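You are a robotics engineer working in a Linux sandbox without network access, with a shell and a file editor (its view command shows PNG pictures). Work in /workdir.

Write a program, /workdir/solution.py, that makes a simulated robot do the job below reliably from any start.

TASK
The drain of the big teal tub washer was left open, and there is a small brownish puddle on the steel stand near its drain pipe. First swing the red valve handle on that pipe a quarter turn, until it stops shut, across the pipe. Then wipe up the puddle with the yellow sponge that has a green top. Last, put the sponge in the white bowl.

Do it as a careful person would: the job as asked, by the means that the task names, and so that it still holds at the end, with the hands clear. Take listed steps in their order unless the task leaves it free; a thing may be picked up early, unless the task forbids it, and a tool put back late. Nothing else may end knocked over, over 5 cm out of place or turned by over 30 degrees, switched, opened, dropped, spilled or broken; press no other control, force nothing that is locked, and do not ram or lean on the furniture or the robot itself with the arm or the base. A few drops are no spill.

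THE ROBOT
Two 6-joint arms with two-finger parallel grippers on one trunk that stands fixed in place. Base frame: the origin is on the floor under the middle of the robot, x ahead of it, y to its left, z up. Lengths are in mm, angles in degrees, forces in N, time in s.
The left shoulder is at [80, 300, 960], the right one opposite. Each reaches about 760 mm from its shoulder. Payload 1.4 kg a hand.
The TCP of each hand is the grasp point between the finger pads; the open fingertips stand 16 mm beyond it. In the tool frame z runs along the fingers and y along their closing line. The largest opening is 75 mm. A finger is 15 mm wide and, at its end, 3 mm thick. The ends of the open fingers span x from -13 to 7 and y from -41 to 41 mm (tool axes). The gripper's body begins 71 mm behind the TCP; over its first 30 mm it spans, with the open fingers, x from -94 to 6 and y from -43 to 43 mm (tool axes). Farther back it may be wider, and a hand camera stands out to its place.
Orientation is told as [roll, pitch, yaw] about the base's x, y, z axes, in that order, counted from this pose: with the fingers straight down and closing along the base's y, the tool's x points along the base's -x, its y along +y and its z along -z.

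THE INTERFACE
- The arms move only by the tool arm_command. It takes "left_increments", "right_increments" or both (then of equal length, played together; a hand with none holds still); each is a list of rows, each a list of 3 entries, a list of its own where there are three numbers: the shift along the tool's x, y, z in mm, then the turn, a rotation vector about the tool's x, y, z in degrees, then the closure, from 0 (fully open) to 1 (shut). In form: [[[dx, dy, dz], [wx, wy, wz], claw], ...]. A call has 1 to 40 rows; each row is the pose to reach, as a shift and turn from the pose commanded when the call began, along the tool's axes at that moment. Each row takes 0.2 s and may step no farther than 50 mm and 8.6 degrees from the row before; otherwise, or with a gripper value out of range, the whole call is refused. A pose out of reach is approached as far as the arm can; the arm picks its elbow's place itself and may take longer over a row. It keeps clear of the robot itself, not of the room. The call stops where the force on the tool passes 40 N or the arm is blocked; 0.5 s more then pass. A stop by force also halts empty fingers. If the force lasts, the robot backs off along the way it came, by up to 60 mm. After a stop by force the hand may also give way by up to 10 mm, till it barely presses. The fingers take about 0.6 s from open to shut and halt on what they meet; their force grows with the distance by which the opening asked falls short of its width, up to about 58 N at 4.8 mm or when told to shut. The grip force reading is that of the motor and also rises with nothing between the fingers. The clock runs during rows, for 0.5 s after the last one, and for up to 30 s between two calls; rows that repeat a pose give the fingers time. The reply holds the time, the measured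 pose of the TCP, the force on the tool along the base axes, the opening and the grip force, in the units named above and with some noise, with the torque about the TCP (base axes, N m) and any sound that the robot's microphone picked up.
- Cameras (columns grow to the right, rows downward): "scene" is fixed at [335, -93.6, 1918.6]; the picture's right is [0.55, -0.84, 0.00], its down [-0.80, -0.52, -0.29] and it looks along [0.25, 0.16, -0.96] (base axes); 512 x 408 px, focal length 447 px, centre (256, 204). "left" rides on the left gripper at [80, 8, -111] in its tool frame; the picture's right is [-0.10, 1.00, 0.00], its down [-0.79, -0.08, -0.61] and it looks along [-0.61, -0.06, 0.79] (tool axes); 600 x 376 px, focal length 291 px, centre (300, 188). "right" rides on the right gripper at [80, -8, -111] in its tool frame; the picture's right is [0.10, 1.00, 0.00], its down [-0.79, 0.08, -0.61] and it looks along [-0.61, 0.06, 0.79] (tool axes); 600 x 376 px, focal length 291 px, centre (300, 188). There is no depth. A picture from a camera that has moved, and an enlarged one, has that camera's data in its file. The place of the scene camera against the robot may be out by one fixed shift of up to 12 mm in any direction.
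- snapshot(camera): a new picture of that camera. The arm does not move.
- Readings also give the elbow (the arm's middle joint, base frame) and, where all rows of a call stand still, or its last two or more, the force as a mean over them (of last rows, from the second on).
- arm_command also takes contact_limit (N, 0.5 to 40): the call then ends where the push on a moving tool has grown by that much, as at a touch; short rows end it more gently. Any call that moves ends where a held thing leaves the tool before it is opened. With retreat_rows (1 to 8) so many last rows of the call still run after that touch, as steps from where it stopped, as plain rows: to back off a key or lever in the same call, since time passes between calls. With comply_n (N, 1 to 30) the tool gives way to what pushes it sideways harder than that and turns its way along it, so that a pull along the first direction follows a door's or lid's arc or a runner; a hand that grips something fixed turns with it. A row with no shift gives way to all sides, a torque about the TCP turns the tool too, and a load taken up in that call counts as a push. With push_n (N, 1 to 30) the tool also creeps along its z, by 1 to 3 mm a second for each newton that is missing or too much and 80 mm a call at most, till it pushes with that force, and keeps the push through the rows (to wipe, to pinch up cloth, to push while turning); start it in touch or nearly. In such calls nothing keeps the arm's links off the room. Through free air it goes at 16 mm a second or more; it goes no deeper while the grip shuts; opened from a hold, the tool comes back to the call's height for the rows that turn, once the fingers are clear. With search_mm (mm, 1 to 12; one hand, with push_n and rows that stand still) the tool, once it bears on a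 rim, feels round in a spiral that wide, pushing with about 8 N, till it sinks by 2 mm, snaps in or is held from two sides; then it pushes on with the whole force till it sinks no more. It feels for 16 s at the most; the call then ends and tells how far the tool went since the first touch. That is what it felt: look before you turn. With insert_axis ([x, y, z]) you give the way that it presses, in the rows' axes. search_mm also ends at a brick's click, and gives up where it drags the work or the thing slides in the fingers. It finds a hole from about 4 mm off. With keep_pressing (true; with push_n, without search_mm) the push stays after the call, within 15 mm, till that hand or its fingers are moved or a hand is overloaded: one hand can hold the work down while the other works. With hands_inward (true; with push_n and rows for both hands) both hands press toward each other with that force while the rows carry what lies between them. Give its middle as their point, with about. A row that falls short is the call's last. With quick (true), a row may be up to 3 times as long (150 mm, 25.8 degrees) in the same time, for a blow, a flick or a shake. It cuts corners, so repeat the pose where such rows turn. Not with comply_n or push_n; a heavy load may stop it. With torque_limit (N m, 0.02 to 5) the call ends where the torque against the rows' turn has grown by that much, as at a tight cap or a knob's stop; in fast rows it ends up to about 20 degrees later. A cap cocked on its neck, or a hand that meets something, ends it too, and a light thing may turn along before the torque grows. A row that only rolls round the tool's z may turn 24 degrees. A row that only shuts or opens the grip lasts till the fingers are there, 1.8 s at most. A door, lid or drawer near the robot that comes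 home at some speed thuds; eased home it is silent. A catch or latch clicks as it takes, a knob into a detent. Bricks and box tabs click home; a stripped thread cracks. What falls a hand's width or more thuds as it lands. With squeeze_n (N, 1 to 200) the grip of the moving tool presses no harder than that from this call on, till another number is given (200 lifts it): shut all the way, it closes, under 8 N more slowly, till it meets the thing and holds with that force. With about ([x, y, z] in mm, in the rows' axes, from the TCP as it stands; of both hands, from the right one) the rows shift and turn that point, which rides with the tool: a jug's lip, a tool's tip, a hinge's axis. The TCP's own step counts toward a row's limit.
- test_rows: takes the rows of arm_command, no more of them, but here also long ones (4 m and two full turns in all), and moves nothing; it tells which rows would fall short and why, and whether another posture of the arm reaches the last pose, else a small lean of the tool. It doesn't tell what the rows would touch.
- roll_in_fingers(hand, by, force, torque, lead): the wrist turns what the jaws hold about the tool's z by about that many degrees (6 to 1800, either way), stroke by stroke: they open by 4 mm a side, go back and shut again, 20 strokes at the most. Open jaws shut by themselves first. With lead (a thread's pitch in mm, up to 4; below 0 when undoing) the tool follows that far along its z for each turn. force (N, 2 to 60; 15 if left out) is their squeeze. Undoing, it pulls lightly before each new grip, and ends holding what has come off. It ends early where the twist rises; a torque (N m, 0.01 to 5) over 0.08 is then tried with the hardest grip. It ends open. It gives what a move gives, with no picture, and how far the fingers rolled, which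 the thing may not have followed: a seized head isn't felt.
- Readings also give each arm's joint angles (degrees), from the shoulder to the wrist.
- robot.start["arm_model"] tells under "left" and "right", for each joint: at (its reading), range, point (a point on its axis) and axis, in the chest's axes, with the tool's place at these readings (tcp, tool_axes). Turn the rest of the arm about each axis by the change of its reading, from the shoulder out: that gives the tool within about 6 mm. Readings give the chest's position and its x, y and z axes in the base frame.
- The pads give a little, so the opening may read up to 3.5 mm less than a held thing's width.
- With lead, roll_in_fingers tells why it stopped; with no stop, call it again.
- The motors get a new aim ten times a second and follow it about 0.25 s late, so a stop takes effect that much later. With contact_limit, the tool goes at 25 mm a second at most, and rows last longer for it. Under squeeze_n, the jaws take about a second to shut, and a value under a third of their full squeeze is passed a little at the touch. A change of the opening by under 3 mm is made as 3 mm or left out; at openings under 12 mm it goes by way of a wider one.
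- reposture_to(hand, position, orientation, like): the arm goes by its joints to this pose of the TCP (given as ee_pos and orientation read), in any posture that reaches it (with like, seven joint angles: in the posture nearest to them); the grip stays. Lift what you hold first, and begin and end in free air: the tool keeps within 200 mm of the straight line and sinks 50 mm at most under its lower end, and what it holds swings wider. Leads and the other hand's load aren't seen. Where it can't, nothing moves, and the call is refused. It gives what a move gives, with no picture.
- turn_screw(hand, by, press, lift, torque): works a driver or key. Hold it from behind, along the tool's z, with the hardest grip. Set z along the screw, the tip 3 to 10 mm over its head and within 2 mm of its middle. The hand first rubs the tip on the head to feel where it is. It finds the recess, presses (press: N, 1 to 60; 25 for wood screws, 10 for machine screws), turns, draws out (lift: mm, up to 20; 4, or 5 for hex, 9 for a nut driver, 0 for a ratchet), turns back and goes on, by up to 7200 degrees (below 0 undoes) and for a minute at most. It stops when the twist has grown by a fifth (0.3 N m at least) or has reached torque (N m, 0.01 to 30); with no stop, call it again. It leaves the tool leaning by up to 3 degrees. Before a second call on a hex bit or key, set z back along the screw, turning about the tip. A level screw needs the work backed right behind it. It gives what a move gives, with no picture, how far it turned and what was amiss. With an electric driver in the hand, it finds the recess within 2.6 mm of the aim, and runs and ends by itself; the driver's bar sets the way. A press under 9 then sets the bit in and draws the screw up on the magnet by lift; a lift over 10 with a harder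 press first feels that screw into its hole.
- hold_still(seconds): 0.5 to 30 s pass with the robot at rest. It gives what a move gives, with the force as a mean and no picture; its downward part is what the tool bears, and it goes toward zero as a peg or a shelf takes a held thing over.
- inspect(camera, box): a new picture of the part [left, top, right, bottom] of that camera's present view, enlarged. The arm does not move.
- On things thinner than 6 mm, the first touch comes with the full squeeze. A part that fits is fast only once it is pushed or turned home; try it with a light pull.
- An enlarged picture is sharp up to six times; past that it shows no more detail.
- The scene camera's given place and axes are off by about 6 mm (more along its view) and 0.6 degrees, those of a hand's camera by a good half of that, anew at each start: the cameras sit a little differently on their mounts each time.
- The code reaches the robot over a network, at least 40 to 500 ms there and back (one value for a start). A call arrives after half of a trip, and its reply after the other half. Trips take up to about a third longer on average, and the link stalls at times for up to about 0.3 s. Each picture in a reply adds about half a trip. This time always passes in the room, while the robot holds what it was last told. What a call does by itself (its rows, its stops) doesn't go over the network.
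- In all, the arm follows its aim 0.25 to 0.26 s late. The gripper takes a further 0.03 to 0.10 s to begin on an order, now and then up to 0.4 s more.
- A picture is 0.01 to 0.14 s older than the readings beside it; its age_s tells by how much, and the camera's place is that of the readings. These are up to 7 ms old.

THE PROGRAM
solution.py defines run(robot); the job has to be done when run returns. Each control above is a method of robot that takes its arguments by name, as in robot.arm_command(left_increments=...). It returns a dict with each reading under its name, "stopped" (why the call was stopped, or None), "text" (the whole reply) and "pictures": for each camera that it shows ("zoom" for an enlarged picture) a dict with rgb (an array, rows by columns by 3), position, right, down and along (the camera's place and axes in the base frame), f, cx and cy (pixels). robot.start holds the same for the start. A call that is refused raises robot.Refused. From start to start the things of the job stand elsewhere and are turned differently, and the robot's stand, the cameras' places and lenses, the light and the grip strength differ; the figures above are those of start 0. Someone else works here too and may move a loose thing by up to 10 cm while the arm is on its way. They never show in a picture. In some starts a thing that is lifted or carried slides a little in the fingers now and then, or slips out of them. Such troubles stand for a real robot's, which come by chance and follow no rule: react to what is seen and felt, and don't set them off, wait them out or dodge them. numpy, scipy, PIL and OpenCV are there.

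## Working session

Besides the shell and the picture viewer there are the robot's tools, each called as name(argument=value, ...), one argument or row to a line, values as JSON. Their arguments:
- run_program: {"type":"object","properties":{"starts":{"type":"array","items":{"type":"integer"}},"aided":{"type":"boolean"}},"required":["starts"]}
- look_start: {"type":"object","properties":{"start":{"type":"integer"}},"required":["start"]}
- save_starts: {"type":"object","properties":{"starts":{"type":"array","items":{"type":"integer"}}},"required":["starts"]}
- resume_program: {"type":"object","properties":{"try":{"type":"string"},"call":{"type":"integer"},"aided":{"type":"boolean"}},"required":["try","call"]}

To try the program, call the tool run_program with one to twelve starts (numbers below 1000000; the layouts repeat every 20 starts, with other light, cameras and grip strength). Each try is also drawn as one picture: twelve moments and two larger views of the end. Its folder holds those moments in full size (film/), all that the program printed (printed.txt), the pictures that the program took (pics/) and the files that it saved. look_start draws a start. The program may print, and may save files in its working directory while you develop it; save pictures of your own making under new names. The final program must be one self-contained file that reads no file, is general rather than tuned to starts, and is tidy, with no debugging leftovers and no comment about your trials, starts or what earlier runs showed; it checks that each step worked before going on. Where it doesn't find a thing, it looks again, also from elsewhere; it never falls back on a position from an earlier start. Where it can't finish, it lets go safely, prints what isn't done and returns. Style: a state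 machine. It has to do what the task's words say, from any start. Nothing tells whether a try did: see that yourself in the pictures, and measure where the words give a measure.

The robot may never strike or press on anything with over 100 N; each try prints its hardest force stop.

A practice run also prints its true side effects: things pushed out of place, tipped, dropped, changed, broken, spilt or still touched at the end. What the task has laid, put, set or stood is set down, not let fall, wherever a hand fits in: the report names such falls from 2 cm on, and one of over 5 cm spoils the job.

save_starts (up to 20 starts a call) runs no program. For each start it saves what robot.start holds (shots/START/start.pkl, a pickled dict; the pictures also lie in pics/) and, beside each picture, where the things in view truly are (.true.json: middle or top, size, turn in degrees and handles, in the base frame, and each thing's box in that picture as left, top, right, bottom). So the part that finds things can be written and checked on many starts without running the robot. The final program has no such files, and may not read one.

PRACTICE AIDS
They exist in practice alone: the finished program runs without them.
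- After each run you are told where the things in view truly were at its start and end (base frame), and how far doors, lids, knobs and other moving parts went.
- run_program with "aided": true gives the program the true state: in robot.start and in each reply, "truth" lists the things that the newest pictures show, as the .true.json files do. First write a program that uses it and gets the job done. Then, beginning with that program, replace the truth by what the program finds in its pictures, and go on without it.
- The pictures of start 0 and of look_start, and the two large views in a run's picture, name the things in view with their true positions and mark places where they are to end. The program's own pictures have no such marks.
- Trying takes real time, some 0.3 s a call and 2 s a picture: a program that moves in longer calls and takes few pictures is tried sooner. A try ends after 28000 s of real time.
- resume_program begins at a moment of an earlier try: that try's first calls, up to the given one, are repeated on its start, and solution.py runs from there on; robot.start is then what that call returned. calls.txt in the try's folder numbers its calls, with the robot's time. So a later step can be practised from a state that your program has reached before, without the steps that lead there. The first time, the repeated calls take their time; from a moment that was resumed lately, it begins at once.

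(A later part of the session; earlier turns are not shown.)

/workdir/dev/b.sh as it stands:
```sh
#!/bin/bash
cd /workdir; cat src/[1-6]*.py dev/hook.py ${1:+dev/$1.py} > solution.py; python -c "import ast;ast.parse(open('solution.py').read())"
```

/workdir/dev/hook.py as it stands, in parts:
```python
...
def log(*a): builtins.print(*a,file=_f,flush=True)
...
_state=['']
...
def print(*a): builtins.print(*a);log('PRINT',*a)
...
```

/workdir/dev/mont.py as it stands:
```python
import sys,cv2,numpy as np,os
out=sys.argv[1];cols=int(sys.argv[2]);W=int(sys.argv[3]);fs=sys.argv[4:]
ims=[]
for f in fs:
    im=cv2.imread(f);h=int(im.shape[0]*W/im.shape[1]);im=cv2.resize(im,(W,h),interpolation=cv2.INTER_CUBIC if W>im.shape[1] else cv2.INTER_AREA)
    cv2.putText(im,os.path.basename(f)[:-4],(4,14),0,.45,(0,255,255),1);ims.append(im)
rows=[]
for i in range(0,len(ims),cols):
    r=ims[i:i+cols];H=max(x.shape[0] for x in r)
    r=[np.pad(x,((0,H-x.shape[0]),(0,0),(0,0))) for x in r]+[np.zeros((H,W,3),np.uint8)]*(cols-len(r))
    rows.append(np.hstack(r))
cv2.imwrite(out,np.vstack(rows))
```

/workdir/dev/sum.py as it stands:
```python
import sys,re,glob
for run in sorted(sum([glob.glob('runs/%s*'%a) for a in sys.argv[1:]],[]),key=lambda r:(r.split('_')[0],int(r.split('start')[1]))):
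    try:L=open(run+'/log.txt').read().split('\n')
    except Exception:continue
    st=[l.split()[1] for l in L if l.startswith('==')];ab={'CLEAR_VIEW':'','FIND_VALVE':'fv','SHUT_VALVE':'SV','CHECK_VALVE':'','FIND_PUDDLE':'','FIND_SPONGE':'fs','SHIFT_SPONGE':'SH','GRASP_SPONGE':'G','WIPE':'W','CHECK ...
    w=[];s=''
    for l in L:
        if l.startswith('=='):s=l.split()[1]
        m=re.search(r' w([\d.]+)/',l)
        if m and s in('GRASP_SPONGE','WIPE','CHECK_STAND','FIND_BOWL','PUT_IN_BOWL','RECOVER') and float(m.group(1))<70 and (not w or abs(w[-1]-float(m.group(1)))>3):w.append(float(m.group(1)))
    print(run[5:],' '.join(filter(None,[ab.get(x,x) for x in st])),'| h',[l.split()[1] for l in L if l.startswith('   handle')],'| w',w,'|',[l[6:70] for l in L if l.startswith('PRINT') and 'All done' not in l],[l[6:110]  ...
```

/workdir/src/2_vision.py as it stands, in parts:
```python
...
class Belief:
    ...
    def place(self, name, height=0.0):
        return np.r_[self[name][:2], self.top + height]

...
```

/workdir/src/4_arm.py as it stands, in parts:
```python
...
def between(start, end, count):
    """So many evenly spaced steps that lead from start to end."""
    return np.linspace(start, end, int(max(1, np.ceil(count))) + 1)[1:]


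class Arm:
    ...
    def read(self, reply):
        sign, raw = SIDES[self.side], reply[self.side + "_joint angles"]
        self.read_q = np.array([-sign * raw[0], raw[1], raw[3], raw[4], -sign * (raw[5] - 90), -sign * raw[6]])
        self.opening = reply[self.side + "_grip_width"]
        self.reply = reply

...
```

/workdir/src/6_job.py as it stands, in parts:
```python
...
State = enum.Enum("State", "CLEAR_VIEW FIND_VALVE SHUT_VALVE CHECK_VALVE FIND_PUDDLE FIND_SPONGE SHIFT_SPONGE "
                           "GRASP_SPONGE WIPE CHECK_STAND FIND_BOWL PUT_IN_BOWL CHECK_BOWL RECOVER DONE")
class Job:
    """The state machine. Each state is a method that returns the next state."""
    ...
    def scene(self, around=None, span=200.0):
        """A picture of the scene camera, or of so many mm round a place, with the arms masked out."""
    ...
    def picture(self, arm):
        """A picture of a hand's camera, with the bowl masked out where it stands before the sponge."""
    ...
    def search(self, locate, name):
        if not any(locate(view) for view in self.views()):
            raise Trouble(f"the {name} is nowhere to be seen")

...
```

```bash
cd /workdir && python dev/sum.py 022 | cut -c1-250; sed -n '/== GRASP_SPONGE/,$p' runs/022_start241/log.txt | head -60 | cut -c1-200; ls runs/022_start241/*.jpg | sed -n 18,36p
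```

```text
022_start140 fv SV fs G W P cb | h ['-91.4'] | w [38.9] | [] []
022_start241 fv SV fs G W REC fs REC fs REC fs REC fs REC fs REC fs REC fs REC fs REC fs REC REC | h ['-89.9'] | w [24.4] | ['WIPE: the sponge has slid in the fingers', 'FIND_SPONGE: the sponge is nowhere to be seen', 'FIND_SPONGE: the sponge is nowh
022_start342 fv SV fs G W P cb | h ['-91.1'] | w [35.2] | [] []
022_start443 fv SV fs G W P cb | h ['-90.1'] | w [34.0] | [] []
022_start544 fv SV fs SH fs G W P cb | h ['-90.1'] | w [36.6] | [] []
022_start645 fv SV fs SH fs G W P cb | h ['-89.1'] | w [39.4] | [] []
022_start746 fv SV fs G W P cb | h ['-89.5'] | w [35.9] | [] []
022_start847 fv SV fs SH fs G W P cb | h ['-89.2'] | w [36.0] | [] ['right stopped in row 3 (right hand): the arm was blocked (hand on something outside); the commanded pose']
022_start948 fv SV fs G W REC fs G W P cb | h ['-89.5'] | w [32.2, 36.1] | ['WIPE: the sponge has slid in the fingers'] []
022_start1049 fv SV fs SH fs G W P cb | h ['-90.2'] | w [34.3] | [] []
== GRASP_SPONGE t 94.6
   plan_grasp 0.0s (array([ 24.,   0., -21.]), array([-16. ,  62.6,  39. ,  78.1, -54. , -89.6]))
   r t101 [ 582.1 -336.5  927. ] h70 t54 miss [-0.  -0.3  0.6] F [-7.  4. -2.] w75.0/0 
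   pic 20 grasp_sponge_right
   obs 20 green True [1.  1.8] [ 578.5 -309.9   79.6] top 862.9
   plan_grasp 0.0s (array([ 20.,   0., -21.]), array([-15.5,  61.6,  40.8,  77.7, -54. , -90.2]))
   r t105 [ 578.2 -331.3  909.5] h72 t54 miss [-0.3 -0.7 -4.5] F [-6.  1. -1.] w75.0/0 
   r t106 [ 574.2 -328.7  882.4] h75 t54 miss [-0.6  0.9 -1.5] F [-2.  1. -0.] w75.0/0 
   r t111 [ 575.7 -328.6  877.6] h75 t55 miss [ 0.8  1.  -6.2] F [ 1. -2.  1.] w24.4/10 
   r t113 [ 574.8 -328.4  903.9] h75 t55 miss [-0.1  1.2 -1.9] F [-8.  4. -2.] w24.3/10 
== WIPE t 112.8
   plan_wipe 0.0s 
   r t119 [ 467.5 -442.1  897.9] h-27 t54 miss [-0.6 -0.8 -4. ] F [-4.  1.  1.] w24.3/10 
   pic 21 wipe_right
   load 21 False
PRINT WIPE: the sponge has slid in the fingers
== RECOVER t 120.5
   plan_rest 0.0s 
   r t124 [ 471.6 -436.5  917.2] h-39 t54 miss [1.2 1.1 3.4] F [ 0. -0. -2.] w24.3/10 
   r t126 [ 470.4 -437.6  881.3] h-40 t54 miss [-0.  -0.1 -2.5] F [-0. -1.  2.] w24.3/10 
   r t128 [ 470.1 -436.8  880.6] h-40 t54 miss [-0.3  0.8 -3.2] F [-2.  0.  0.] w75.0/0 
   r t132 [ 464.3 -430.   945.2] h-39 t54 miss [1.6 0.6 2.5] F [-2. -0. -3.] w75.0/0 
   r t135 [ 311.7 -416.6 1028.2] h-25 t46 miss [1.4 0.1 2.3] F [2. 1. 1.] w75.0/0 
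== FIND_SPONGE t 134.6
   pic 22 find_sponge_scene
   pic 23 find_sponge_scene
   bowl 23 [ 792.8 -257.2  918.9] asked [ 789.4 -259.8  918.9] (0.78, array([183. , 179.9, 177.7], dtype=float32), np.float32(190.0574), np.float64(1.0))
   pic 24 find_sponge_scene
   pic 25 find_sponge_scene
   obs 25 yellow False [13.9  1. ] [ 487.1 -453.1  146. ] top 862.9
   obs 24 yellow False [2.8 0. ] [ 487.1 -453.1  146. ] top 862.9
   l t143 [ 298.1  160.8 1020.5] h-30 t44 miss [-1.1 -1.  -5.4] F [ 0.  1. -1.] w75.0/0 
   r t148 [ 296.5 -163.  1026.4] h30 t45 miss [-2.7 -1.1  0.5] F [-0. -1. -2.] w75.0/0 
   pic 26 find_sponge_scene
   pic 27 find_sponge_scene
   obs 27 yellow False [13.9  1. ] [ 487.1 -453.   145.7] top 862.9
   obs 26 yellow False [2.8 0. ] [ 487.1 -453.   145.7] top 862.9
   l t155 [ 152.1  560.5 1019.9] h71 t44 miss [-2.4  0.9 -6. ] F [ 1. -2. -1.] w75.0/0 
   r t162 [ 152.8 -557.2 1027.5] h-70 t45 miss [-1.7  2.4  1.6] F [ 1. -1.  2.] w75.0/0 
   pic 28 find_sponge_scene
   pic 29 find_sponge_scene
   obs 29 yellow False [13.8  1. ] [ 487.1 -453.   146. ] top 862.9
   obs 28 yellow False [2.8 0. ] [ 487.1 -453.   146. ] top 862.9
   l t166 [ 271.6  512.5 1063.8] h45 t20 miss [-0.3  0.5 -0.3] F [-2. -2. -4.] w75.0/0 
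   pic 30 find_sponge_left
   l t171 [ 355.1  351.  1063.8] h10 t20 miss [-0.1 -1.1 -0.3] F [-1.  0. -2.] w75.0/0 
   pic 31 find_sponge_left
   l t176 [ 330.7  172.5 1063.2] h-25 t19 miss [-1.  -0.9 -0.8] F [-1.  1. -2.] w75.0/0 
   pic 32 find_sponge_left
   l t182 [ 309.7  419.5 1030.8] h26 t46 miss [-0.6  2.7  4.9] F [3. 0. 2.] w75.0/0 
   r t186 [ 273. -511. 1062.] h-45 t20 miss [ 1.1  1.  -2.1] F [-2.  2. -3.] w75.0/0 
   pic 33 find_sponge_right
   obs 33 yellow False [2.5 1.9] [ 300.6 -997.9  134.6] top 862.9
   obs 33 yellow False [2.5 1.9] [ 300.6 -997.9  134.6] top 862.9
   r t191 [ 356.7 -349.9 1061.8] h-9 t19 miss [ 1.5  2.1 -2.3] F [-2.  0. -2.] w75.0/0 
   pic 34 find_sponge_right
   r t196 [ 333.8 -172.4 1063.6] h25 t20 miss [ 2.1  0.9 -0.5] F [-1. -0. -2.] w75.0/0 
   pic 35 find_sponge_right
   r t202 [ 309.8 -415.5 1030. ] h-24 t45 miss [-0.6  1.2  4.1] F [1. 1. 2.] w75.0/0 
PRINT FIND_SPONGE: the sponge is nowhere to be seen
runs/022_start241/d108_find_sponge_scene.jpg
runs/022_start241/d109_find_sponge_scene.jpg
runs/022_start241/d10_shut_valve_right.jpg
runs/022_start241/d110_find_sponge_scene.jpg
runs/022_start241/d111_find_sponge_scene.jpg
runs/022_start241/d112_find_sponge_scene.jpg
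runs/022_start241/d113_find_sponge_scene.jpg
runs/022_start241/d114_find_sponge_left.jpg
runs/022_start241/d115_find_sponge_left.jpg
runs/022_start241/d116_find_sponge_left.jpg
runs/022_start241/d117_find_sponge_right.jpg
runs/022_start241/d118_find_sponge_right.jpg
runs/022_start241/d119_find_sponge_right.jpg
runs/022_start241/d11_check_valve_right.jpg
runs/022_start241/d120_find_sponge_scene.jpg
runs/022_start241/d121_find_sponge_scene.jpg
runs/022_start241/d122_find_sponge_scene.jpg
runs/022_start241/d123_find_sponge_scene.jpg
runs/022_start241/d124_find_sponge_scene.jpg
```

```bash
cd /workdir && for s in 544 948; do echo "--- $s"; sed -n '/== GRASP_SPONGE/,$p' runs/022_start$s/log.txt | grep -v '   pic' | head -70 | cut -c1-170; done
```

```text
--- 544
== GRASP_SPONGE t 118.3
   plan_grasp 0.0s (array([ 28.,   0., -21.]), array([-2.1, 51.5, 61.6, 40.6, 49. , 56.7]))
   l t123 [603.6 178.4 929.4] h-71 t54 miss [ 0.1 -0.4  0.4] F [-3.  0.  2.] w74.9/0 
   obs 29 green True [0.2 0.3] [612.2 151.4 109.4] top 862.8
   plan_grasp 0.0s (array([ 28.,   0., -21.]), array([-2.2, 51. , 62.6, 39.6, 48.8, 56.1]))
   l t126 [603.8 176.7 922.1] h-70 t54 miss [ 0.9 -1.1  6.3] F [5. 1. 1.] w74.9/0 
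   l t127 [603.2 176.8 884.6] h-71 t54 miss [ 0.3 -1.1  0.8] F [ 1. -0.  2.] w74.9/0 
   l t132 [602.9 176.7 876.9] h-71 t54 miss [-0.  -1.1 -6.9] F [-1.  0. -0.] w36.6/9 
   l t133 [602.8 177.7 906.3] h-71 t54 miss [-0.1 -0.1  0.5] F [-5. -1. -2.] w35.3/9 
== WIPE t 132.6
   plan_wipe 0.0s 
   l t136 [629.1  52.4 898.3] h-21 t54 miss [-1.2 -1.2 -3.5] F [-3.  2.  1.] w35.3/9 
   load 30 True
   l t139 [629.4  52.3 883.6] h-21 t54 miss [-0.9 -1.3 -0.3] F [-2.  1.  2.] w35.3/9 
   l t140 [627.3  52.6 876.8] h-21 t53 miss [-3. -1. -7.] F [-4.  3.  5.] w35.3/9 
   l t150 [644.8  93.6 878. ] h-22 t54 miss [-1.8 -1.8 -5.8] F [11. -5. -0.] w34.0/10 
   l t152 [645.8  94.3 879.6] h-22 t54 miss [-0.8 -1.1 -4.3] F [-3.  1. -3.] w34.0/10 
   l t153 [646.3  94.2 904.5] h-22 t54 miss [-0.3 -1.2 -1.3] F [-1.  0. -4.] w34.0/10 
== CHECK_STAND t 152.7
   l t155 [669.4 178.3 907.4] h-14 t54 miss [ 0.  -0.8  1.5] F [ 1.  0. -2.] w34.0/10 
   spills 31 []
== FIND_BOWL t 154.8
   l t157 [669.4 179.4 961.2] h-13 t54 miss [ 0.   0.3 -0.6] F [ 1. -1. -2.] w34.0/10 
   bowl 33 [799.9 356.6 918.8] asked [798.7 357.  918.8] (0.74, array([175.6, 172.3, 168.3], dtype=float32), np.float32(181.77818), np.float64(1.0))
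== PUT_IN_BOWL t 157.0
   plan_release 2.3s 
   l t165 [769.  357.6 983.3] h5 t68 miss [0.7 3.4 5.3] F [ 0. -1.  2.] w34.0/10 
   load 34 True
   bowl 34 [812.5 360.  918.8] asked [799.9 356.6 918.8] (0.75, array([199. , 192.5, 185.7], dtype=float32), np.float32(77.20563), np.float64(0.85))
   bowl 35 [799.5 356.2 918.8] asked [799.9 356.6 918.8] (0.86, array([168. , 165.1, 159.2], dtype=float32), np.float32(156.12096), np.float64(0.38))
   l t169 [770.8 357.  931.1] h5 t64 miss [3.2 2.9 9.7] F [0. 1. 2.] w34.0/10 
   l t170 [770.1 356.9 921.7] h5 t63 miss [2.6 2.8 0.3] F [ 0.  1. -0.] w74.9/0 
   l t173 [772.1 357.2 979.7] h5 t68 miss [ 1.2  0.2 -0.8] F [-3.  0. -1.] w74.9/0 
== CHECK_BOWL t 173.0
   l t177 [ 305.7  415.1 1018.8] h25 t44 miss [-4.7 -1.7 -7.1] F [ 0. -2. -3.] w74.9/0 
   bowl 37 [799.3 357.2 918.8] asked [802.7 353.  918.8] (0.68, array([119.3, 115.5, 107.4], dtype=float32), np.float32(172.51999), np.float64(1.0))
PRINT All done.
--- 948
== GRASP_SPONGE t 83.1
   plan_grasp 0.0s (array([ -0.,   0., -21.]), array([-5.6, 61.3, 41.8, 56.6, 49. , 63.8]))
   l t88 [614.  145.1 927.2] h-75 t54 miss [ 2.3 -0.9  1.3] F [-4. -0.  1.] w75.0/0 
   obs 22 green True [0.2 0.7] [608.1 146.8 100.4] top 861.5
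   plan_grasp 0.0s (array([  0.,   0., -21.]), array([-5. , 61.9, 41.6, 56.5, 51.3, 64.9]))
   l t90 [608.1 146.6 915.2] h-80 t54 miss [ 0.  -0.2  0.7] F [-4. -1.  0.] w75.0/0 
   l t92 [609.2 146.5 885.5] h-79 t54 miss [ 1.1 -0.3  2.9] F [11. -0.  1.] w75.0/0 
   l t96 [608.8 145.7 893.5] h-79 t55 miss [ 0.7 -1.1 11. ] F [-13.  -1.  -1.] w32.2/10 
   l t98 [608.3 146.7 903.7] h-80 t55 miss [ 0.2 -0.1 -0.9] F [ 3. -1. -0.] w32.2/9 
== WIPE t 97.6
   plan_wipe 0.0s 
   l t101 [594.7  -2.  897.3] h-27 t54 miss [-1.3 -0.7 -3.2] F [-1.  1.  0.] w32.2/10 
   load 23 False
PRINT WIPE: the sponge has slid in the fingers
== RECOVER t 102.5
   plan_rest 0.0s 
   l t105 [594.9  -1.1 909.8] h-29 t53 miss [-1.1  0.2 -2.7] F [-1.  1. -2.] w32.2/9 
   l t106 [600.2  -4.  892.4] h-29 t55 miss [ 4.1 -2.8  9.8] F [-1. -1.  4.] w32.2/10 
   l t108 [597.1  -2.3 883.1] h-29 t54 miss [ 1.1 -1.1  0.5] F [-1.  0.  1.] w75.0/0 
   l t110 [589.    1.9 945.9] h-30 t54 miss [ 0.4 -0.6  0.8] F [ 0. -1. -2.] w75.0/0 
   l t115 [ 310.6  418.6 1031.4] h26 t46 miss [0.3 1.9 5.5] F [ 3. -1.  1.] w75.0/0 
== FIND_SPONGE t 115.1
   bowl 25 [647.7 387.7 917.5] asked [648.1 389.7 917.5] (0.79, array([186.3, 183. , 181.5], dtype=float32), np.float32(167.51456), np.float64(1.0))
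   obs 27 green True [0.3 0. ] [598.9  -4.6 151. ] top 861.6
   l t120 [ 505.9   70.5 1048.5] h-40 t35 miss [-0.1 -1.5 -0.1] F [-5.  3. -4.] w75.0/0 
   obs 28 red True [0.1 0.3] [ 663.5 -132.1  270.2] top 861.5
   obs 28 green True [0.1 0.3] [598.8  -4.7 151.1] top 861.6
   l t124 [528.3  11.5 983.8] h-15 t35 miss [ 1.8 -2.5  0.7] F [-6.  5. -3.] w75.0/0 
   obs 29 red True [0.1 1. ] [ 663.7 -132.2  270.1] top 861.3
   obs 29 green True [0.2 0.2] [599.1  -4.8 151. ] top 861.3
   plan_grasp 0.0s (array([ -0.,   0., -21.]), array([-29.6,  50.4,  65.4,  16.2,  -0.4,  -0.4]))
== GRASP_SPONGE t 124.6
   plan_grasp 0.0s (array([ -0.,   0., -21.]), array([-29.6,  50.4,  65.4,  16.2,  -0.4,  -0.4]))
   l t127 [599.2  -4.6 927.2] h-29 t48 miss [ 0.1  0.1 -0.1] F [-2.  0.  1.] w75.0/0 
   obs 30 green True [0.2 0.9] [599.   -2.7 151.4] top 861.5
   plan_grasp 0.0s (array([ -0.,   0., -21.]), array([-29.4,  50. ,  66. ,  16. ,  -0.6,  -0.6]))
   l t130 [599.7  -2.6 915.1] h-28 t48 miss [0.7 0.1 0.6] F [ 2. -2.  2.] w75.0/0 
   l t131 [598.6  -1.9 881.9] h-28 t48 miss [-0.4  0.7 -0.6] F [-1.  0.  2.] w75.0/0 
   l t136 [600.7  -1.9 882. ] h-28 t48 miss [ 1.7  0.7 -0.5] F [-1.  1.  1.] w36.1/9 
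   l t137 [600.   -0.7 903.9] h-28 t48 miss [ 1.   2.  -0.6] F [-0.  0. -3.] w34.6/10 
== CHECK_STAND t 136.7
   l t140 [661.8 160.2 907.8] h-12 t48 miss [0.3 2.5 3.3] F [ 3. -2. -2.] w34.6/9 
   spills 31 [(array([-14.4, 142.7]), 1487)]
== WIPE t 139.7
   plan_wipe 0.0s 
   l t143 [606.6   0.5 904.6] h-26 t49 miss [ 2.3 -1.9  4.1] F [-6.  4. -1.] w34.6/10 
   load 32 True
   l t145 [605.3   1.2 884.2] h-26 t49 miss [ 0.9 -1.2  1.7] F [-3.  2.  2.] w34.6/10 
   l t146 [603.5   1.3 879.8] h-26 t48 miss [-0.8 -1.1 -2.7] F [0. 1. 4.] w34.6/10 
   l t158 [624.7  40.  880.5] h-27 t48 miss [ 0.1 -3.7 -2. ] F [13. -7.  2.] w34.6/10 
   l t158 [626.4  41.2 884.8] h-27 t49 miss [ 1.9 -2.5  2.3] F [ 8. -5. -1.] w34.6/9 
   l t160 [624.7  43.1 902.9] h-27 t48 miss [ 0.1 -0.6 -1.6] F [-1. -0. -3.] w34.6/9 
== CHECK_STAND t 159.7
   l t162 [655.4 125.  907.5] h-19 t48 miss [0.6 0.2 3. ] F [ 4. -1. -1.] w34.6/8 
   spills 33 []
== FIND_BOWL t 161.8
   l t164 [655.  125.2 960.8] h-19 t48 miss [0.2 0.4 0.3] F [-2.  1. -3.] w34.6/10 
   bowl 35 [648.5 388.  917.5] asked [644.3 385.4 917.5] (0.77, array([185. , 183.9, 181.2], dtype=float32), np.float32(166.24475), np.float64(1.0))
== PUT_IN_BOWL t 163.9
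   plan_release 1.4s 
   l t170 [652.8 389.3 972.2] h9 t43 miss [0.3 0.7 4.5] F [-2. -0. -1.] w34.6/10 
   load 36 True
   bowl 36 [642.7 391.4 917.5] asked [648.5 388.  917.5] (0.88, array([172.5, 168.3, 162.7], dtype=float32), np.float32(102.27159), np.float64(0.31))
   bowl 37 [646.5 386.2 917.5] asked [648.5 388.  917.5] (0.78, array([151.5, 149.1, 144.7], dtype=float32), np.float32(149.3108), np.float64(0.41))
   l t174 [649.6 389.4 902.8] h9 t36 miss [0.1 1.2 2.4] F [-9. -1. -0.] w34.6/10 
   l t176 [650.  387.3 903.3] h9 t36 miss [ 0.5 -0.8  2.9] F [-0. -0.  0.] w74.6/0 
   l t179 [653.1 387.8 965.9] h9 t42 miss [ 0.4  0.1 -0.2] F [-1. -1. -2.] w74.6/0 
== CHECK_BOWL t 178.6
   l t182 [ 311.8  416.2 1030.9] h25 t46 miss [ 1.4 -0.5  5. ] F [ 2. -0.  2.] w74.6/0 
   bowl 39 [647.9 387.4 917.5] asked [640.3 381.4 917.5] (0.69, array([137. , 131.9, 122.9], dtype=float32), np.float32(158.71387), np.float64(1.0))
```

```bash
cd /workdir && python dev/mont.py /tmp/o.png 3 520 runs/022_start241/d20_*.jpg runs/022_start241/d21_*.jpg runs/022_start241/d25_*.jpg runs/022_start948/d22_*.jpg runs/022_start948/d23_*.jpg runs/022_start948/d32_*.jpg runs/022_start544/d29_*.jpg runs/022_start544/d30_*.jpg runs/022_start544/d34_*.jpg
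```

```text
(no output)
```

View /tmp/o.png

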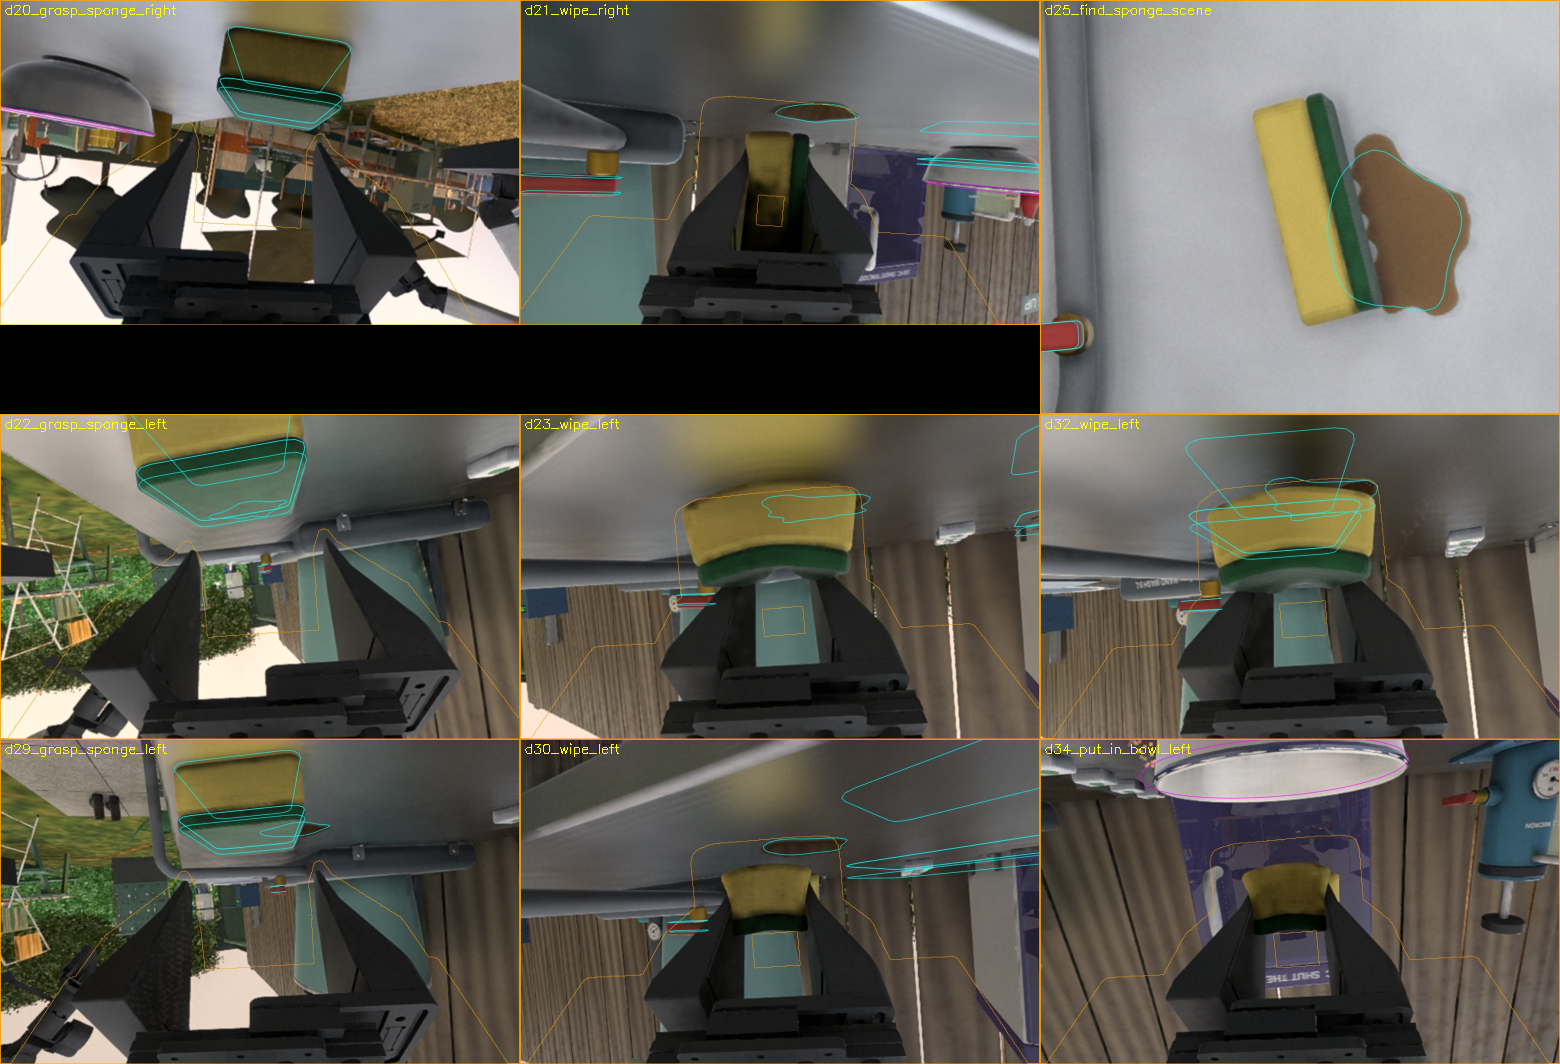

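```bash
cd /workdir && sed -n '/== FIND_VALVE/,/== GRASP_SPONGE/p' runs/022_start241/log.txt | grep -E 'obs|==|bowl|spills' | cut -c1-170; cat > dev/e15.py <<'E'
# stop after the first grasp, finer steps
_go=Job.go
def go(self,arm,path,speed,push=(0,0,0)):
    if _state[0]=='grasp_sponge' and speed==40:
        for q in between(arm.goal,path,4):
            _go(self,arm,q,speed,push)
        arm.picture();self.scene(self.belief.place('sponge',16),180)
    else:_go(self,arm,path,speed,push)
Job.go=go
def wipe(self):
    self.arm.picture();self.wiped=self.in_bowl=True;return State.DONE
Job.wipe=wipe
E
dev/b.sh e15
```

```text
== FIND_VALVE t 12.2
   obs 2 red True [0.3 0.1] [ 450.4 -557.6  315.4] top 862.9
   obs 4 green True [0.2 0.1] [ 584.7 -314.1   78.8] top 862.2
   bowl 5 [ 795.7 -260.2  918.2] asked [ 793.9 -263.6  918.2] (0.77, array([182.8, 180.9, 178.1], dtype=float32), np.float32(189.4664), np.float64(1.0))
   spills 3 [(array([-31.2, 136.2]), 2959)]
   spills 6 [(array([-31. , 136.3]), 3194)]
   obs 6 brown True [0. 0.] [ 524.8 -439.3] top 862.3
   obs 7 red True [0.2 0.6] [ 455.7 -559.   315.5] top 861.4
   obs 7 brown True [0.1 0.8] [ 529.4 -444.2] top 863.1
   obs 8 red True [0.1 3.2] [ 454.2 -562.2  315.4] top 862.5
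   obs 8 brown False None [ 528.9 -444.2] top 862.5
   obs 9 red True [0.2 0.3] [ 453.6 -562.5  315.4] top 862.6
   obs 9 brown True [0.2 0.2] [ 527.2 -443.5] top 862.4
== SHUT_VALVE t 32.3
   obs 10 red True [0.2 1.7] [ 449.4 -561.7  315.6] top 862.9
== CHECK_VALVE t 70.9
   obs 11 red True [0.2 0.5] [ 449.5 -561.1  225.7] top 862.6
   obs 11 brown True [0.1 0.1] [ 523.3 -442.4] top 862.6
== FIND_PUDDLE t 77.3
   spills 12 [(array([-30.3, 136.2]), 2971)]
   spills 13 [(array([-30.3, 136.4]), 3201)]
   obs 13 brown True [0.1 0. ] [ 523.3 -442.6] top 862.6
== FIND_SPONGE t 80.7
   bowl 15 [ 794.5 -263.   918.6] asked [ 791.9 -264.8  918.6] (0.78, array([182.8, 180.4, 179.5], dtype=float32), np.float32(189.68408), np.float64(1.0))
   obs 17 green True [0.2 0. ] [ 583.1 -317.    78.9] top 862.6
   obs 18 red False None [ 449.3 -560.9  225.6] top 862.6
   obs 18 brown True [0.1 1.7] [ 521.7 -439.2] top 862.1
   obs 18 green True [0.2 1.2] [ 581.7 -312.2   78.8] top 862.6
   obs 19 red False None [ 447.3 -556.6  225.6] top 862.6
   obs 19 brown True [0.1 0.2] [ 521.7 -437.7] top 862.7
   obs 19 green True [0.2 0.3] [ 582.2 -311.3   78.8] top 862.9
== GRASP_SPONGE t 94.6
```

run_program(
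  starts=[241],
  aided=true,
)

```text
start 241: the program ran to its end; ended at 123 s after 71 calls; force stops 0; side effects: sponge is still touched; sponge was laid on the spill, not wiped over it; picture: runs/023_start241/film.png
truly, at the start (base frame, mm): washer drain valve middle [455.0, -568.0, 919.0], turned to 90.0 degrees (shut 0.0, open 90.0); sponge middle [583.0, -314.0, 878.0]; enamel bowl middle [797.0, -261.0, 890.0], turned 105.0 degrees; washer lid middle [514.0, -797.0, 1139.0], turned to -0.0 degrees (shut 0.0, open 92.0)
truly, at the end (base frame, mm): washer drain valve middle [436.0, -568.0, 919.0], turned to -0.0 degrees (shut 0.0, open 90.0); sponge middle [584.0, -311.0, 903.0]; enamel bowl middle [797.0, -261.0, 890.0], turned 105.0 degrees; washing tablet middle [728.0, -516.0, 869.0], turned -135.0 degrees; steriliser door middle [869.0, -381.0, 987.0], turned to 0.0 degrees (shut 0.0, open 105.0); steel beaker middle [877.0, -28.0, 912.0], turned 135.0 degrees
truly, parts that move: washer drain valve turns from 0 (shut) to 90 (open) degrees: 90 at the start, -0 to 90 on the way, -0 at the end; washer lid turns from 0 (shut) to 92 (open) degrees: -0 at the start, -0 to -0 on the way, -0 at the end; steriliser door turns from 0 (shut) to 105 (open) degrees: 0 at the start, 0 to 0 on the way, 0 at the end
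All done.
```

```bash
cd /workdir && sed -n '/== FIND_SPONGE/,$p' runs/023_start241/log.txt | cut -c1-200; python dev/mont.py /tmp/o.png 3 520 runs/023_start241/d1[89]_*.jpg runs/023_start241/d2[0-3]_*.jpg
```

```text
== FIND_SPONGE t 82.5
   pic 14 find_sponge_scene
   pic 15 find_sponge_scene
   bowl 15 [ 794.4 -262.7  919.3] asked [ 791.8 -264.5  919.3] (0.78, array([183. , 180.5, 178.1], dtype=float32), np.float32(189.9271), np.float64(1.0))
   pic 16 find_sponge_scene
   pic 17 find_sponge_scene
   obs 17 green True [0.2 0. ] [ 583.1 -316.7   78.9] top 863.2
   r t91 [ 485.4 -276.2 1059.4] h-22 t30 miss [-0.2  1.4 -0.6] F [-2. -1. -2.] w75.0/0 sp [ 583. -314.  878.] 78 top 894.0
   pic 18 find_sponge_right
   obs 18 red False None [ 449.2 -560.6  225.4] top 863.2
   obs 18 brown True [0.1 2.1] [ 521.2 -438.8] top 862.7
   obs 18 green True [0.2 1.1] [ 581.2 -312.    78.8] top 863.1
   r t95 [ 527.7 -325.6  996.1] h13 t25 miss [-0.2 -0.6  0.1] F [-6.  1. -3.] w75.0/0 sp [ 583. -314.  878.] 78 top 894.0
   pic 19 find_sponge_right
   obs 19 red False None [ 446.7 -556.4  225.3] top 863.1
   obs 19 brown True [0.2 0.3] [ 521.1 -437.5] top 863.3
   obs 19 green True [0.2 0.3] [ 581.7 -311.1   78.7] top 863.5
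   plan_grasp 0.0s (array([ 24.,   0., -21.]), array([-16. ,  62.1,  39.7,  77.7, -54. , -89.5]))
== GRASP_SPONGE t 96.7
   plan_grasp 0.0s (array([ 24.,   0., -21.]), array([-16. ,  62.1,  39.7,  77.7, -54. , -89.5]))
   r t103 [ 582.1 -335.9  928.8] h70 t54 miss [0.6 0.  1.8] F [-6.  3. -0.] w75.0/0 sp [ 583. -314.  878.] 78 top 894.0
   pic 20 grasp_sponge_right
   obs 20 green True [0.8 3.2] [ 577.4 -308.5   79.5] top 862.6
   plan_grasp 0.0s (array([ 20.,   0., -21.]), array([-15.4,  60.7,  42.6,  76.5, -54. , -89.8]))
   r t107 [ 577.7 -331.1  911.4] h72 t54 miss [ 0.3 -1.9 -2.3] F [ 6. -4. -0.] w75.0/0 sp [ 583. -314.  878.] 78 top 894.0
   r t108 [ 577.6 -329.4  906.8] h72 t54 miss [ 1.  -0.4  0.6] F [ 6. -3.  1.] w75.0/0 sp [ 583. -314.  878.] 78 top 894.0
   r t109 [ 575.6 -328.4  896.5] h73 t54 miss [-0.2  0.4 -2.1] F [-3.  1.  2.] w75.0/0 sp [ 583. -314.  878.] 78 top 894.0
   r t110 [ 574.  -328.   888.7] h74 t54 miss [-0.8  0.5 -2.4] F [ 2. -3.  1.] w75.0/0 sp [ 583. -314.  878.] 78 top 894.0
   r t112 [ 573.1 -327.7  879.9] h75 t54 miss [-0.7  0.5 -3.7] F [ 9. -5.  2.] w75.0/0 sp [ 583. -314.  878.] 78 top 894.0
   pic 21 grasp_sponge_right
   pic 22 grasp_sponge_scene
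   r t119 [ 574.  -326.   880.7] h75 t55 miss [ 0.3  2.2 -3. ] F [ 2. -2.  1.] w38.7/10 sp [ 583. -312.  879.] 74 top 895.0
   r t120 [ 574.7 -325.3  908. ] h74 t55 miss [0.9 2.9 2.4] F [ 1. -1.  0.] w37.3/9 sp [ 584. -311.  904.] 74 top 922.0
   pic 23 grasp_sponge_right
PRINT All done.
```

View /tmp/o.png

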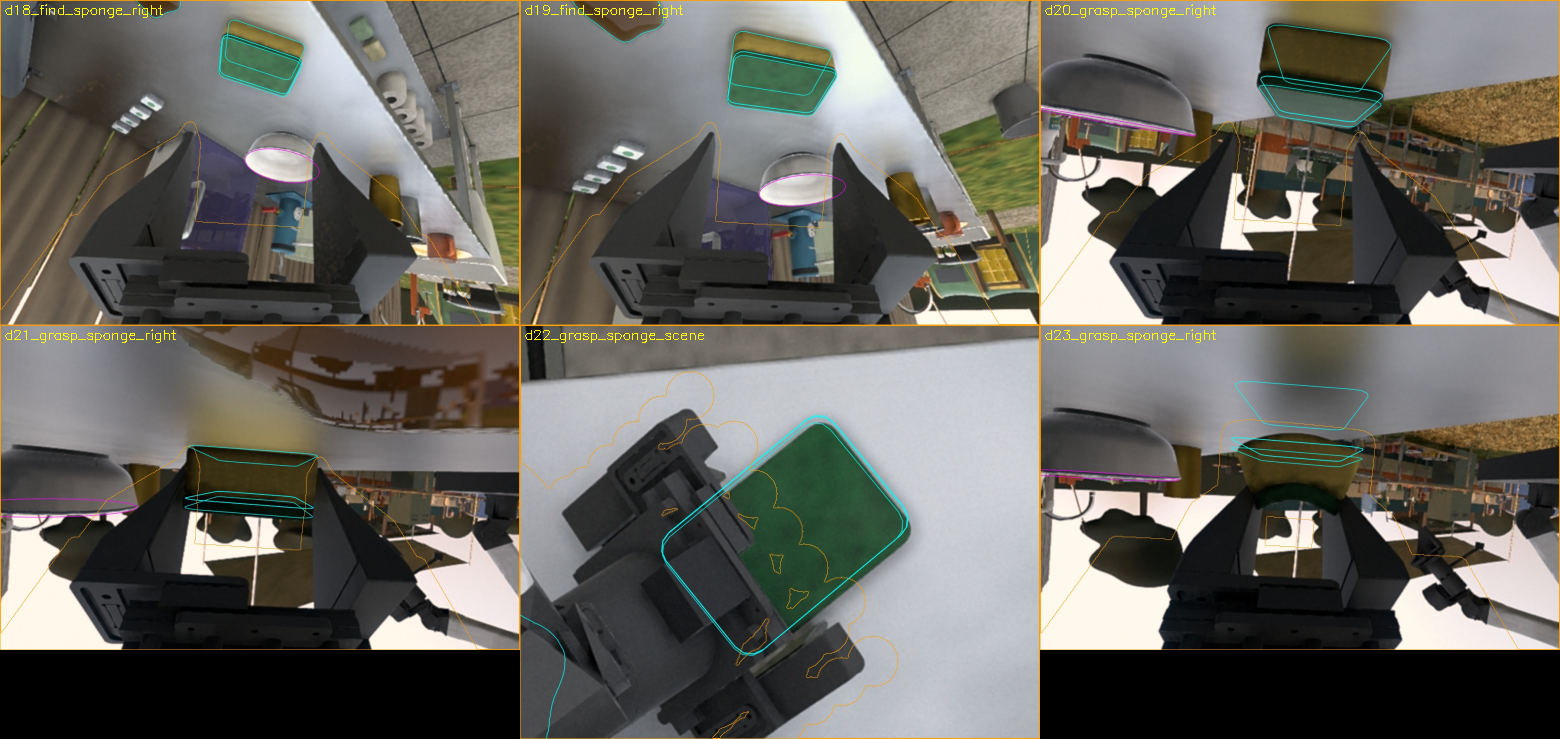

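```bash
cd /workdir && ls dev; grep -l -i 'squeeze' dev/*.py src_old*/*.py; grep -n -i 'squeeze' dev/e*.py src_old1/*.py | cut -c1-220 | head -20; python - <<'E'
import glob,re,numpy as np
for run in sorted(glob.glob('/workdir/runs/0[12]*')):
    try:L=open(run+'/log.txt').read().split('\n')
    except Exception:continue
    st='';prev=None;b=None
    for l in L:
        if l.startswith('=='):st=l.split()[1]
        m=re.search(r'plan_grasp \S+ \(array\(\[\s*(-?[\d.]+),\s*\S+,\s*(-?[\d.]+)',l)
        if m:b=(abs(float(m.group(1))),-float(m.group(2)))
        m=re.search(r' t(\d+) miss \[([^\]]*)\].* w([\d.]+)/(\d+)',l)
        if m and st=='GRASP_SPONGE':
            z=float(m.group(2).split()[2]);w=float(m.group(3))
            if prev and prev[1]>70 and w<70:print(run[14:],b,'tilt',m.group(1),'z %.0f->%.0f'%(prev[0],z),'w',w,'F',m.group(4),end=' ; ')
            prev=(z,w)
E
```

```text
b.sh
base.py
bowlset.py
common.py
dq.pkl
e1.py
e10.py
e11.py
e12.py
e13.py
e14.py
e15.py
e2.py
e3.py
e4.py
e5.py
e6.py
e7.py
e8.py
e9.py
ed.py
fit.pkl
fit1.py
fit_shape.py
hook.py
k2.py
kin.py
lay.py
mont.py
quiet.py
replay.py
sum.py
t_b10.py
t_b11.py
t_b12.py
t_b2.py
t_b3.py
t_b4.py
t_b5.py
t_b6.py
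t_b7.py
t_b8.py
t_b9.py
t_batch.py
t_col.py
t_contact.py
t_find.py
t_fing.py
t_fing2.py
t_fr2.py
t_fric.py
t_hold.py
t_hover.py
t_lat.py
t_plan.py
t_plinth.py
t_rel.py
t_size.py
t_swing.py
t_tint.py
t_track.py
t_track2.py
wire.py
dev/e9.py
src_old1/6_job.py
src_old2/6_job.py
src_old3/6_job.py
src_old4/6_job.py
dev/e9.py:19:        arm.picture();arm.grip(0,squeeze_n=15);arm.picture();arm.follow(arm.q);self.slide(arm,30*UP);arm.picture();self.scene(c,250)
src_old1/6_job.py:181:        arm.grip(0, squeeze_n=25)
010_start10 None tilt 43 z -0->4 w 20.4 F 22 ; 012_start6 (0.0, 21.0) tilt 42 z -1->5 w 35.1 F 9 ; 012_start7 (0.0, 21.0) tilt 42 z 0->4 w 35.2 F 9 ; 013_start0 (0.0, 21.0) tilt 54 z 0->7 w 32.8 F 9 ; 013_start1 (20.0, 21.0) tilt 54 z 2->-3 w 37.6 F 9 ; 013_start12 (0.0, 21.0) tilt 43 z -1->-2 w 36.1 F 9 ; 013_start17 (28.0, 21.0) tilt 55 z 3->3 w 33.1 F 10 ; 013_start3 (28.0, 24.0) tilt 56 z 0->7 w 30.1 F 9 ; 013_start4 (28.0, 24.0) tilt 56 z 0->-2 w 34.4 F 9 ; 013_start5 (8.0, 21.0) tilt 55 z 2->8 w 33.0 F 10 ; 013_start9 (0.0, 21.0) tilt 43 z 1->2 w 34.6 F 10 ; 017_start10 (0.0, 21.0) tilt 43 z -1->2 w 36.6 F 9 ; 017_start11 (0.0, 21.0) tilt 46 z -0->3 w 34.0 F 9 ; 017_start13 (0.0, 21.0) tilt 52 z 0->6 w 34.4 F 9 ; 017_start14 (16.0, 21.0) tilt 55 z -0->2 w 36.0 F 10 ; 017_start15 (0.0, 21.0) tilt 46 z -1->-0 w 34.8 F 9 ; 017_start16 (0.0, 21.0) tilt 42 z -1->-0 w 35.6 F 9 ; 017_start18 (0.0, 21.0) tilt 50 z -1->2 w 34.9 F 10 ; 017_start19 (4.0, 21.0) tilt 55 z 0->-2 w 40.0 F 10 ; 017_start2 (0.0, 21.0) tilt 43 z -2->-1 w 35.6 F 9 ; 017_start24 (28.0, 24.0) tilt 56 z 0->-2 w 34.5 F 9 ; 017_start3 (28.0, 24.0) tilt 60 z -2->8 w 30.4 F 9 ; 017_start8 (0.0, 21.0) tilt 49 z -0->6 w 34.4 F 9 ; 018_start0 (0.0, 21.0) tilt 55 z -3->2 w 38.8 F 9 ; 018_start1 (20.0, 21.0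) tilt 55 z -5->-4 w 37.6 F 10 ; 018_start12 (0.0, 21.0) tilt 43 z -1->-2 w 36.1 F 9 ; 018_start17 (24.0, 21.0) tilt 56 z -1->0 w 37.4 F 10 ; 018_start23 (28.0, 24.0) tilt 59 z -3->1 w 35.2 F 9 ; 018_start4 (28.0, 24.0) tilt 58 z 1->7 w 30.3 F 9 ; 018_start5 (8.0, 21.0) tilt 55 z -0->3 w 35.0 F 10 ; 018_start6 (0.0, 21.0) tilt 42 z -1->-3 w 36.2 F 9 ; 018_start7 (0.0, 21.0) tilt 43 z 1->5 w 35.0 F 9 ; 018_start9 (0.0, 21.0) tilt 43 z 0->6 w 33.8 F 9 ; 020_start0 (0.0, 21.0) tilt 52 z -1->-2 w 38.4 F 10 ; 020_start0 (0.0, 21.0) tilt 52 z -2->-1 w 37.8 F 9 ; 020_start16 (0.0, 21.0) tilt 42 z -1->-0 w 35.6 F 9 ; 020_start16 (0.0, 21.0) tilt 42 z -1->-1 w 34.8 F 9 ; 020_start16 (0.0, 21.0) tilt 42 z -2->-2 w 37.2 F 9 ; 020_start2 (0.0, 21.0) tilt 43 z -1->-1 w 35.6 F 9 ; 020_start2 (0.0, 21.0) tilt 42 z -4->-4 w 37.0 F 9 ; 020_start6 (0.0, 21.0) tilt 42 z -2->-1 w 35.7 F 9 ; 020_start6 (0.0, 21.0) tilt 42 z -2->-2 w 35.7 F 9 ; 020_start8 (0.0, 21.0) tilt 48 z 2->7 w 34.4 F 9 ; 021_start0 (0.0, 21.0) tilt 53 z -0->-0 w 37.4 F 9 ; 021_start0 (0.0, 21.0) tilt 45 z 2->6 w 33.3 F 10 ; 021_start12 (0.0, 21.0) tilt 42 z -0->-2 w 36.4 F 9 ; 021_start12 (0.0, 21.0) tilt 42 z -2->-3 w 36.9 F 9 ; 021_start16 (0.0, 21.0) tilt 42 z -1->-1 w 32.4 F 10 ; 021_start16 (0.0, 21.0) tilt 42 z 0->-1 w 35.4 F 9 ; 021_start16 (0.0, 21.0) tilt 42 z 1->-2 w 35.6 F 9 ; 021_start2 (0.0, 21.0) tilt 43 z -1->-2 w 35.6 F 9 ; 021_start2 (0.0, 21.0) tilt 42 z -1->-1 w 35.3 F 10 ; 021_start8 (0.0, 21.0) tilt 48 z 4->8 w 34.0 F 8 ; 021_start8 (0.0, 21.0) tilt 47 z -1->-0 w 36.2 F 10 ; 021_start8 (0.0, 21.0) tilt 46 z 9->14 w 25.2 F 9 ; 022_start1049 (0.0, 21.0) tilt 42 z 0->5 w 34.3 F 9 ; 022_start140 (0.0, 21.0) tilt 52 z -1->-2 w 38.9 F 9 ; 022_start241 (20.0, 21.0) tilt 55 z -2->-6 w 24.4 F 10 ; 022_start342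 (0.0, 21.0) tilt 43 z 1->1 w 35.2 F 10 ; 022_start443 (28.0, 24.0) tilt 55 z 0->-1 w 34.0 F 9 ; 022_start544 (28.0, 21.0) tilt 54 z 1->-7 w 36.6 F 9 ; 022_start645 (8.0, 21.0) tilt 54 z -0->-2 w 39.4 F 9 ; 022_start746 (0.0, 21.0) tilt 42 z -1->-1 w 35.9 F 9 ; 022_start847 (0.0, 21.0) tilt 42 z -2->-2 w 36.0 F 10 ; 022_start948 (0.0, 21.0) tilt 55 z 3->11 w 32.2 F 10 ; 022_start948 (0.0, 21.0) tilt 48 z -1->-0 w 36.1 F 9 ; 023_start241 (20.0, 21.0) tilt 55 z -4->-3 w 38.7 F 10 ; 
```

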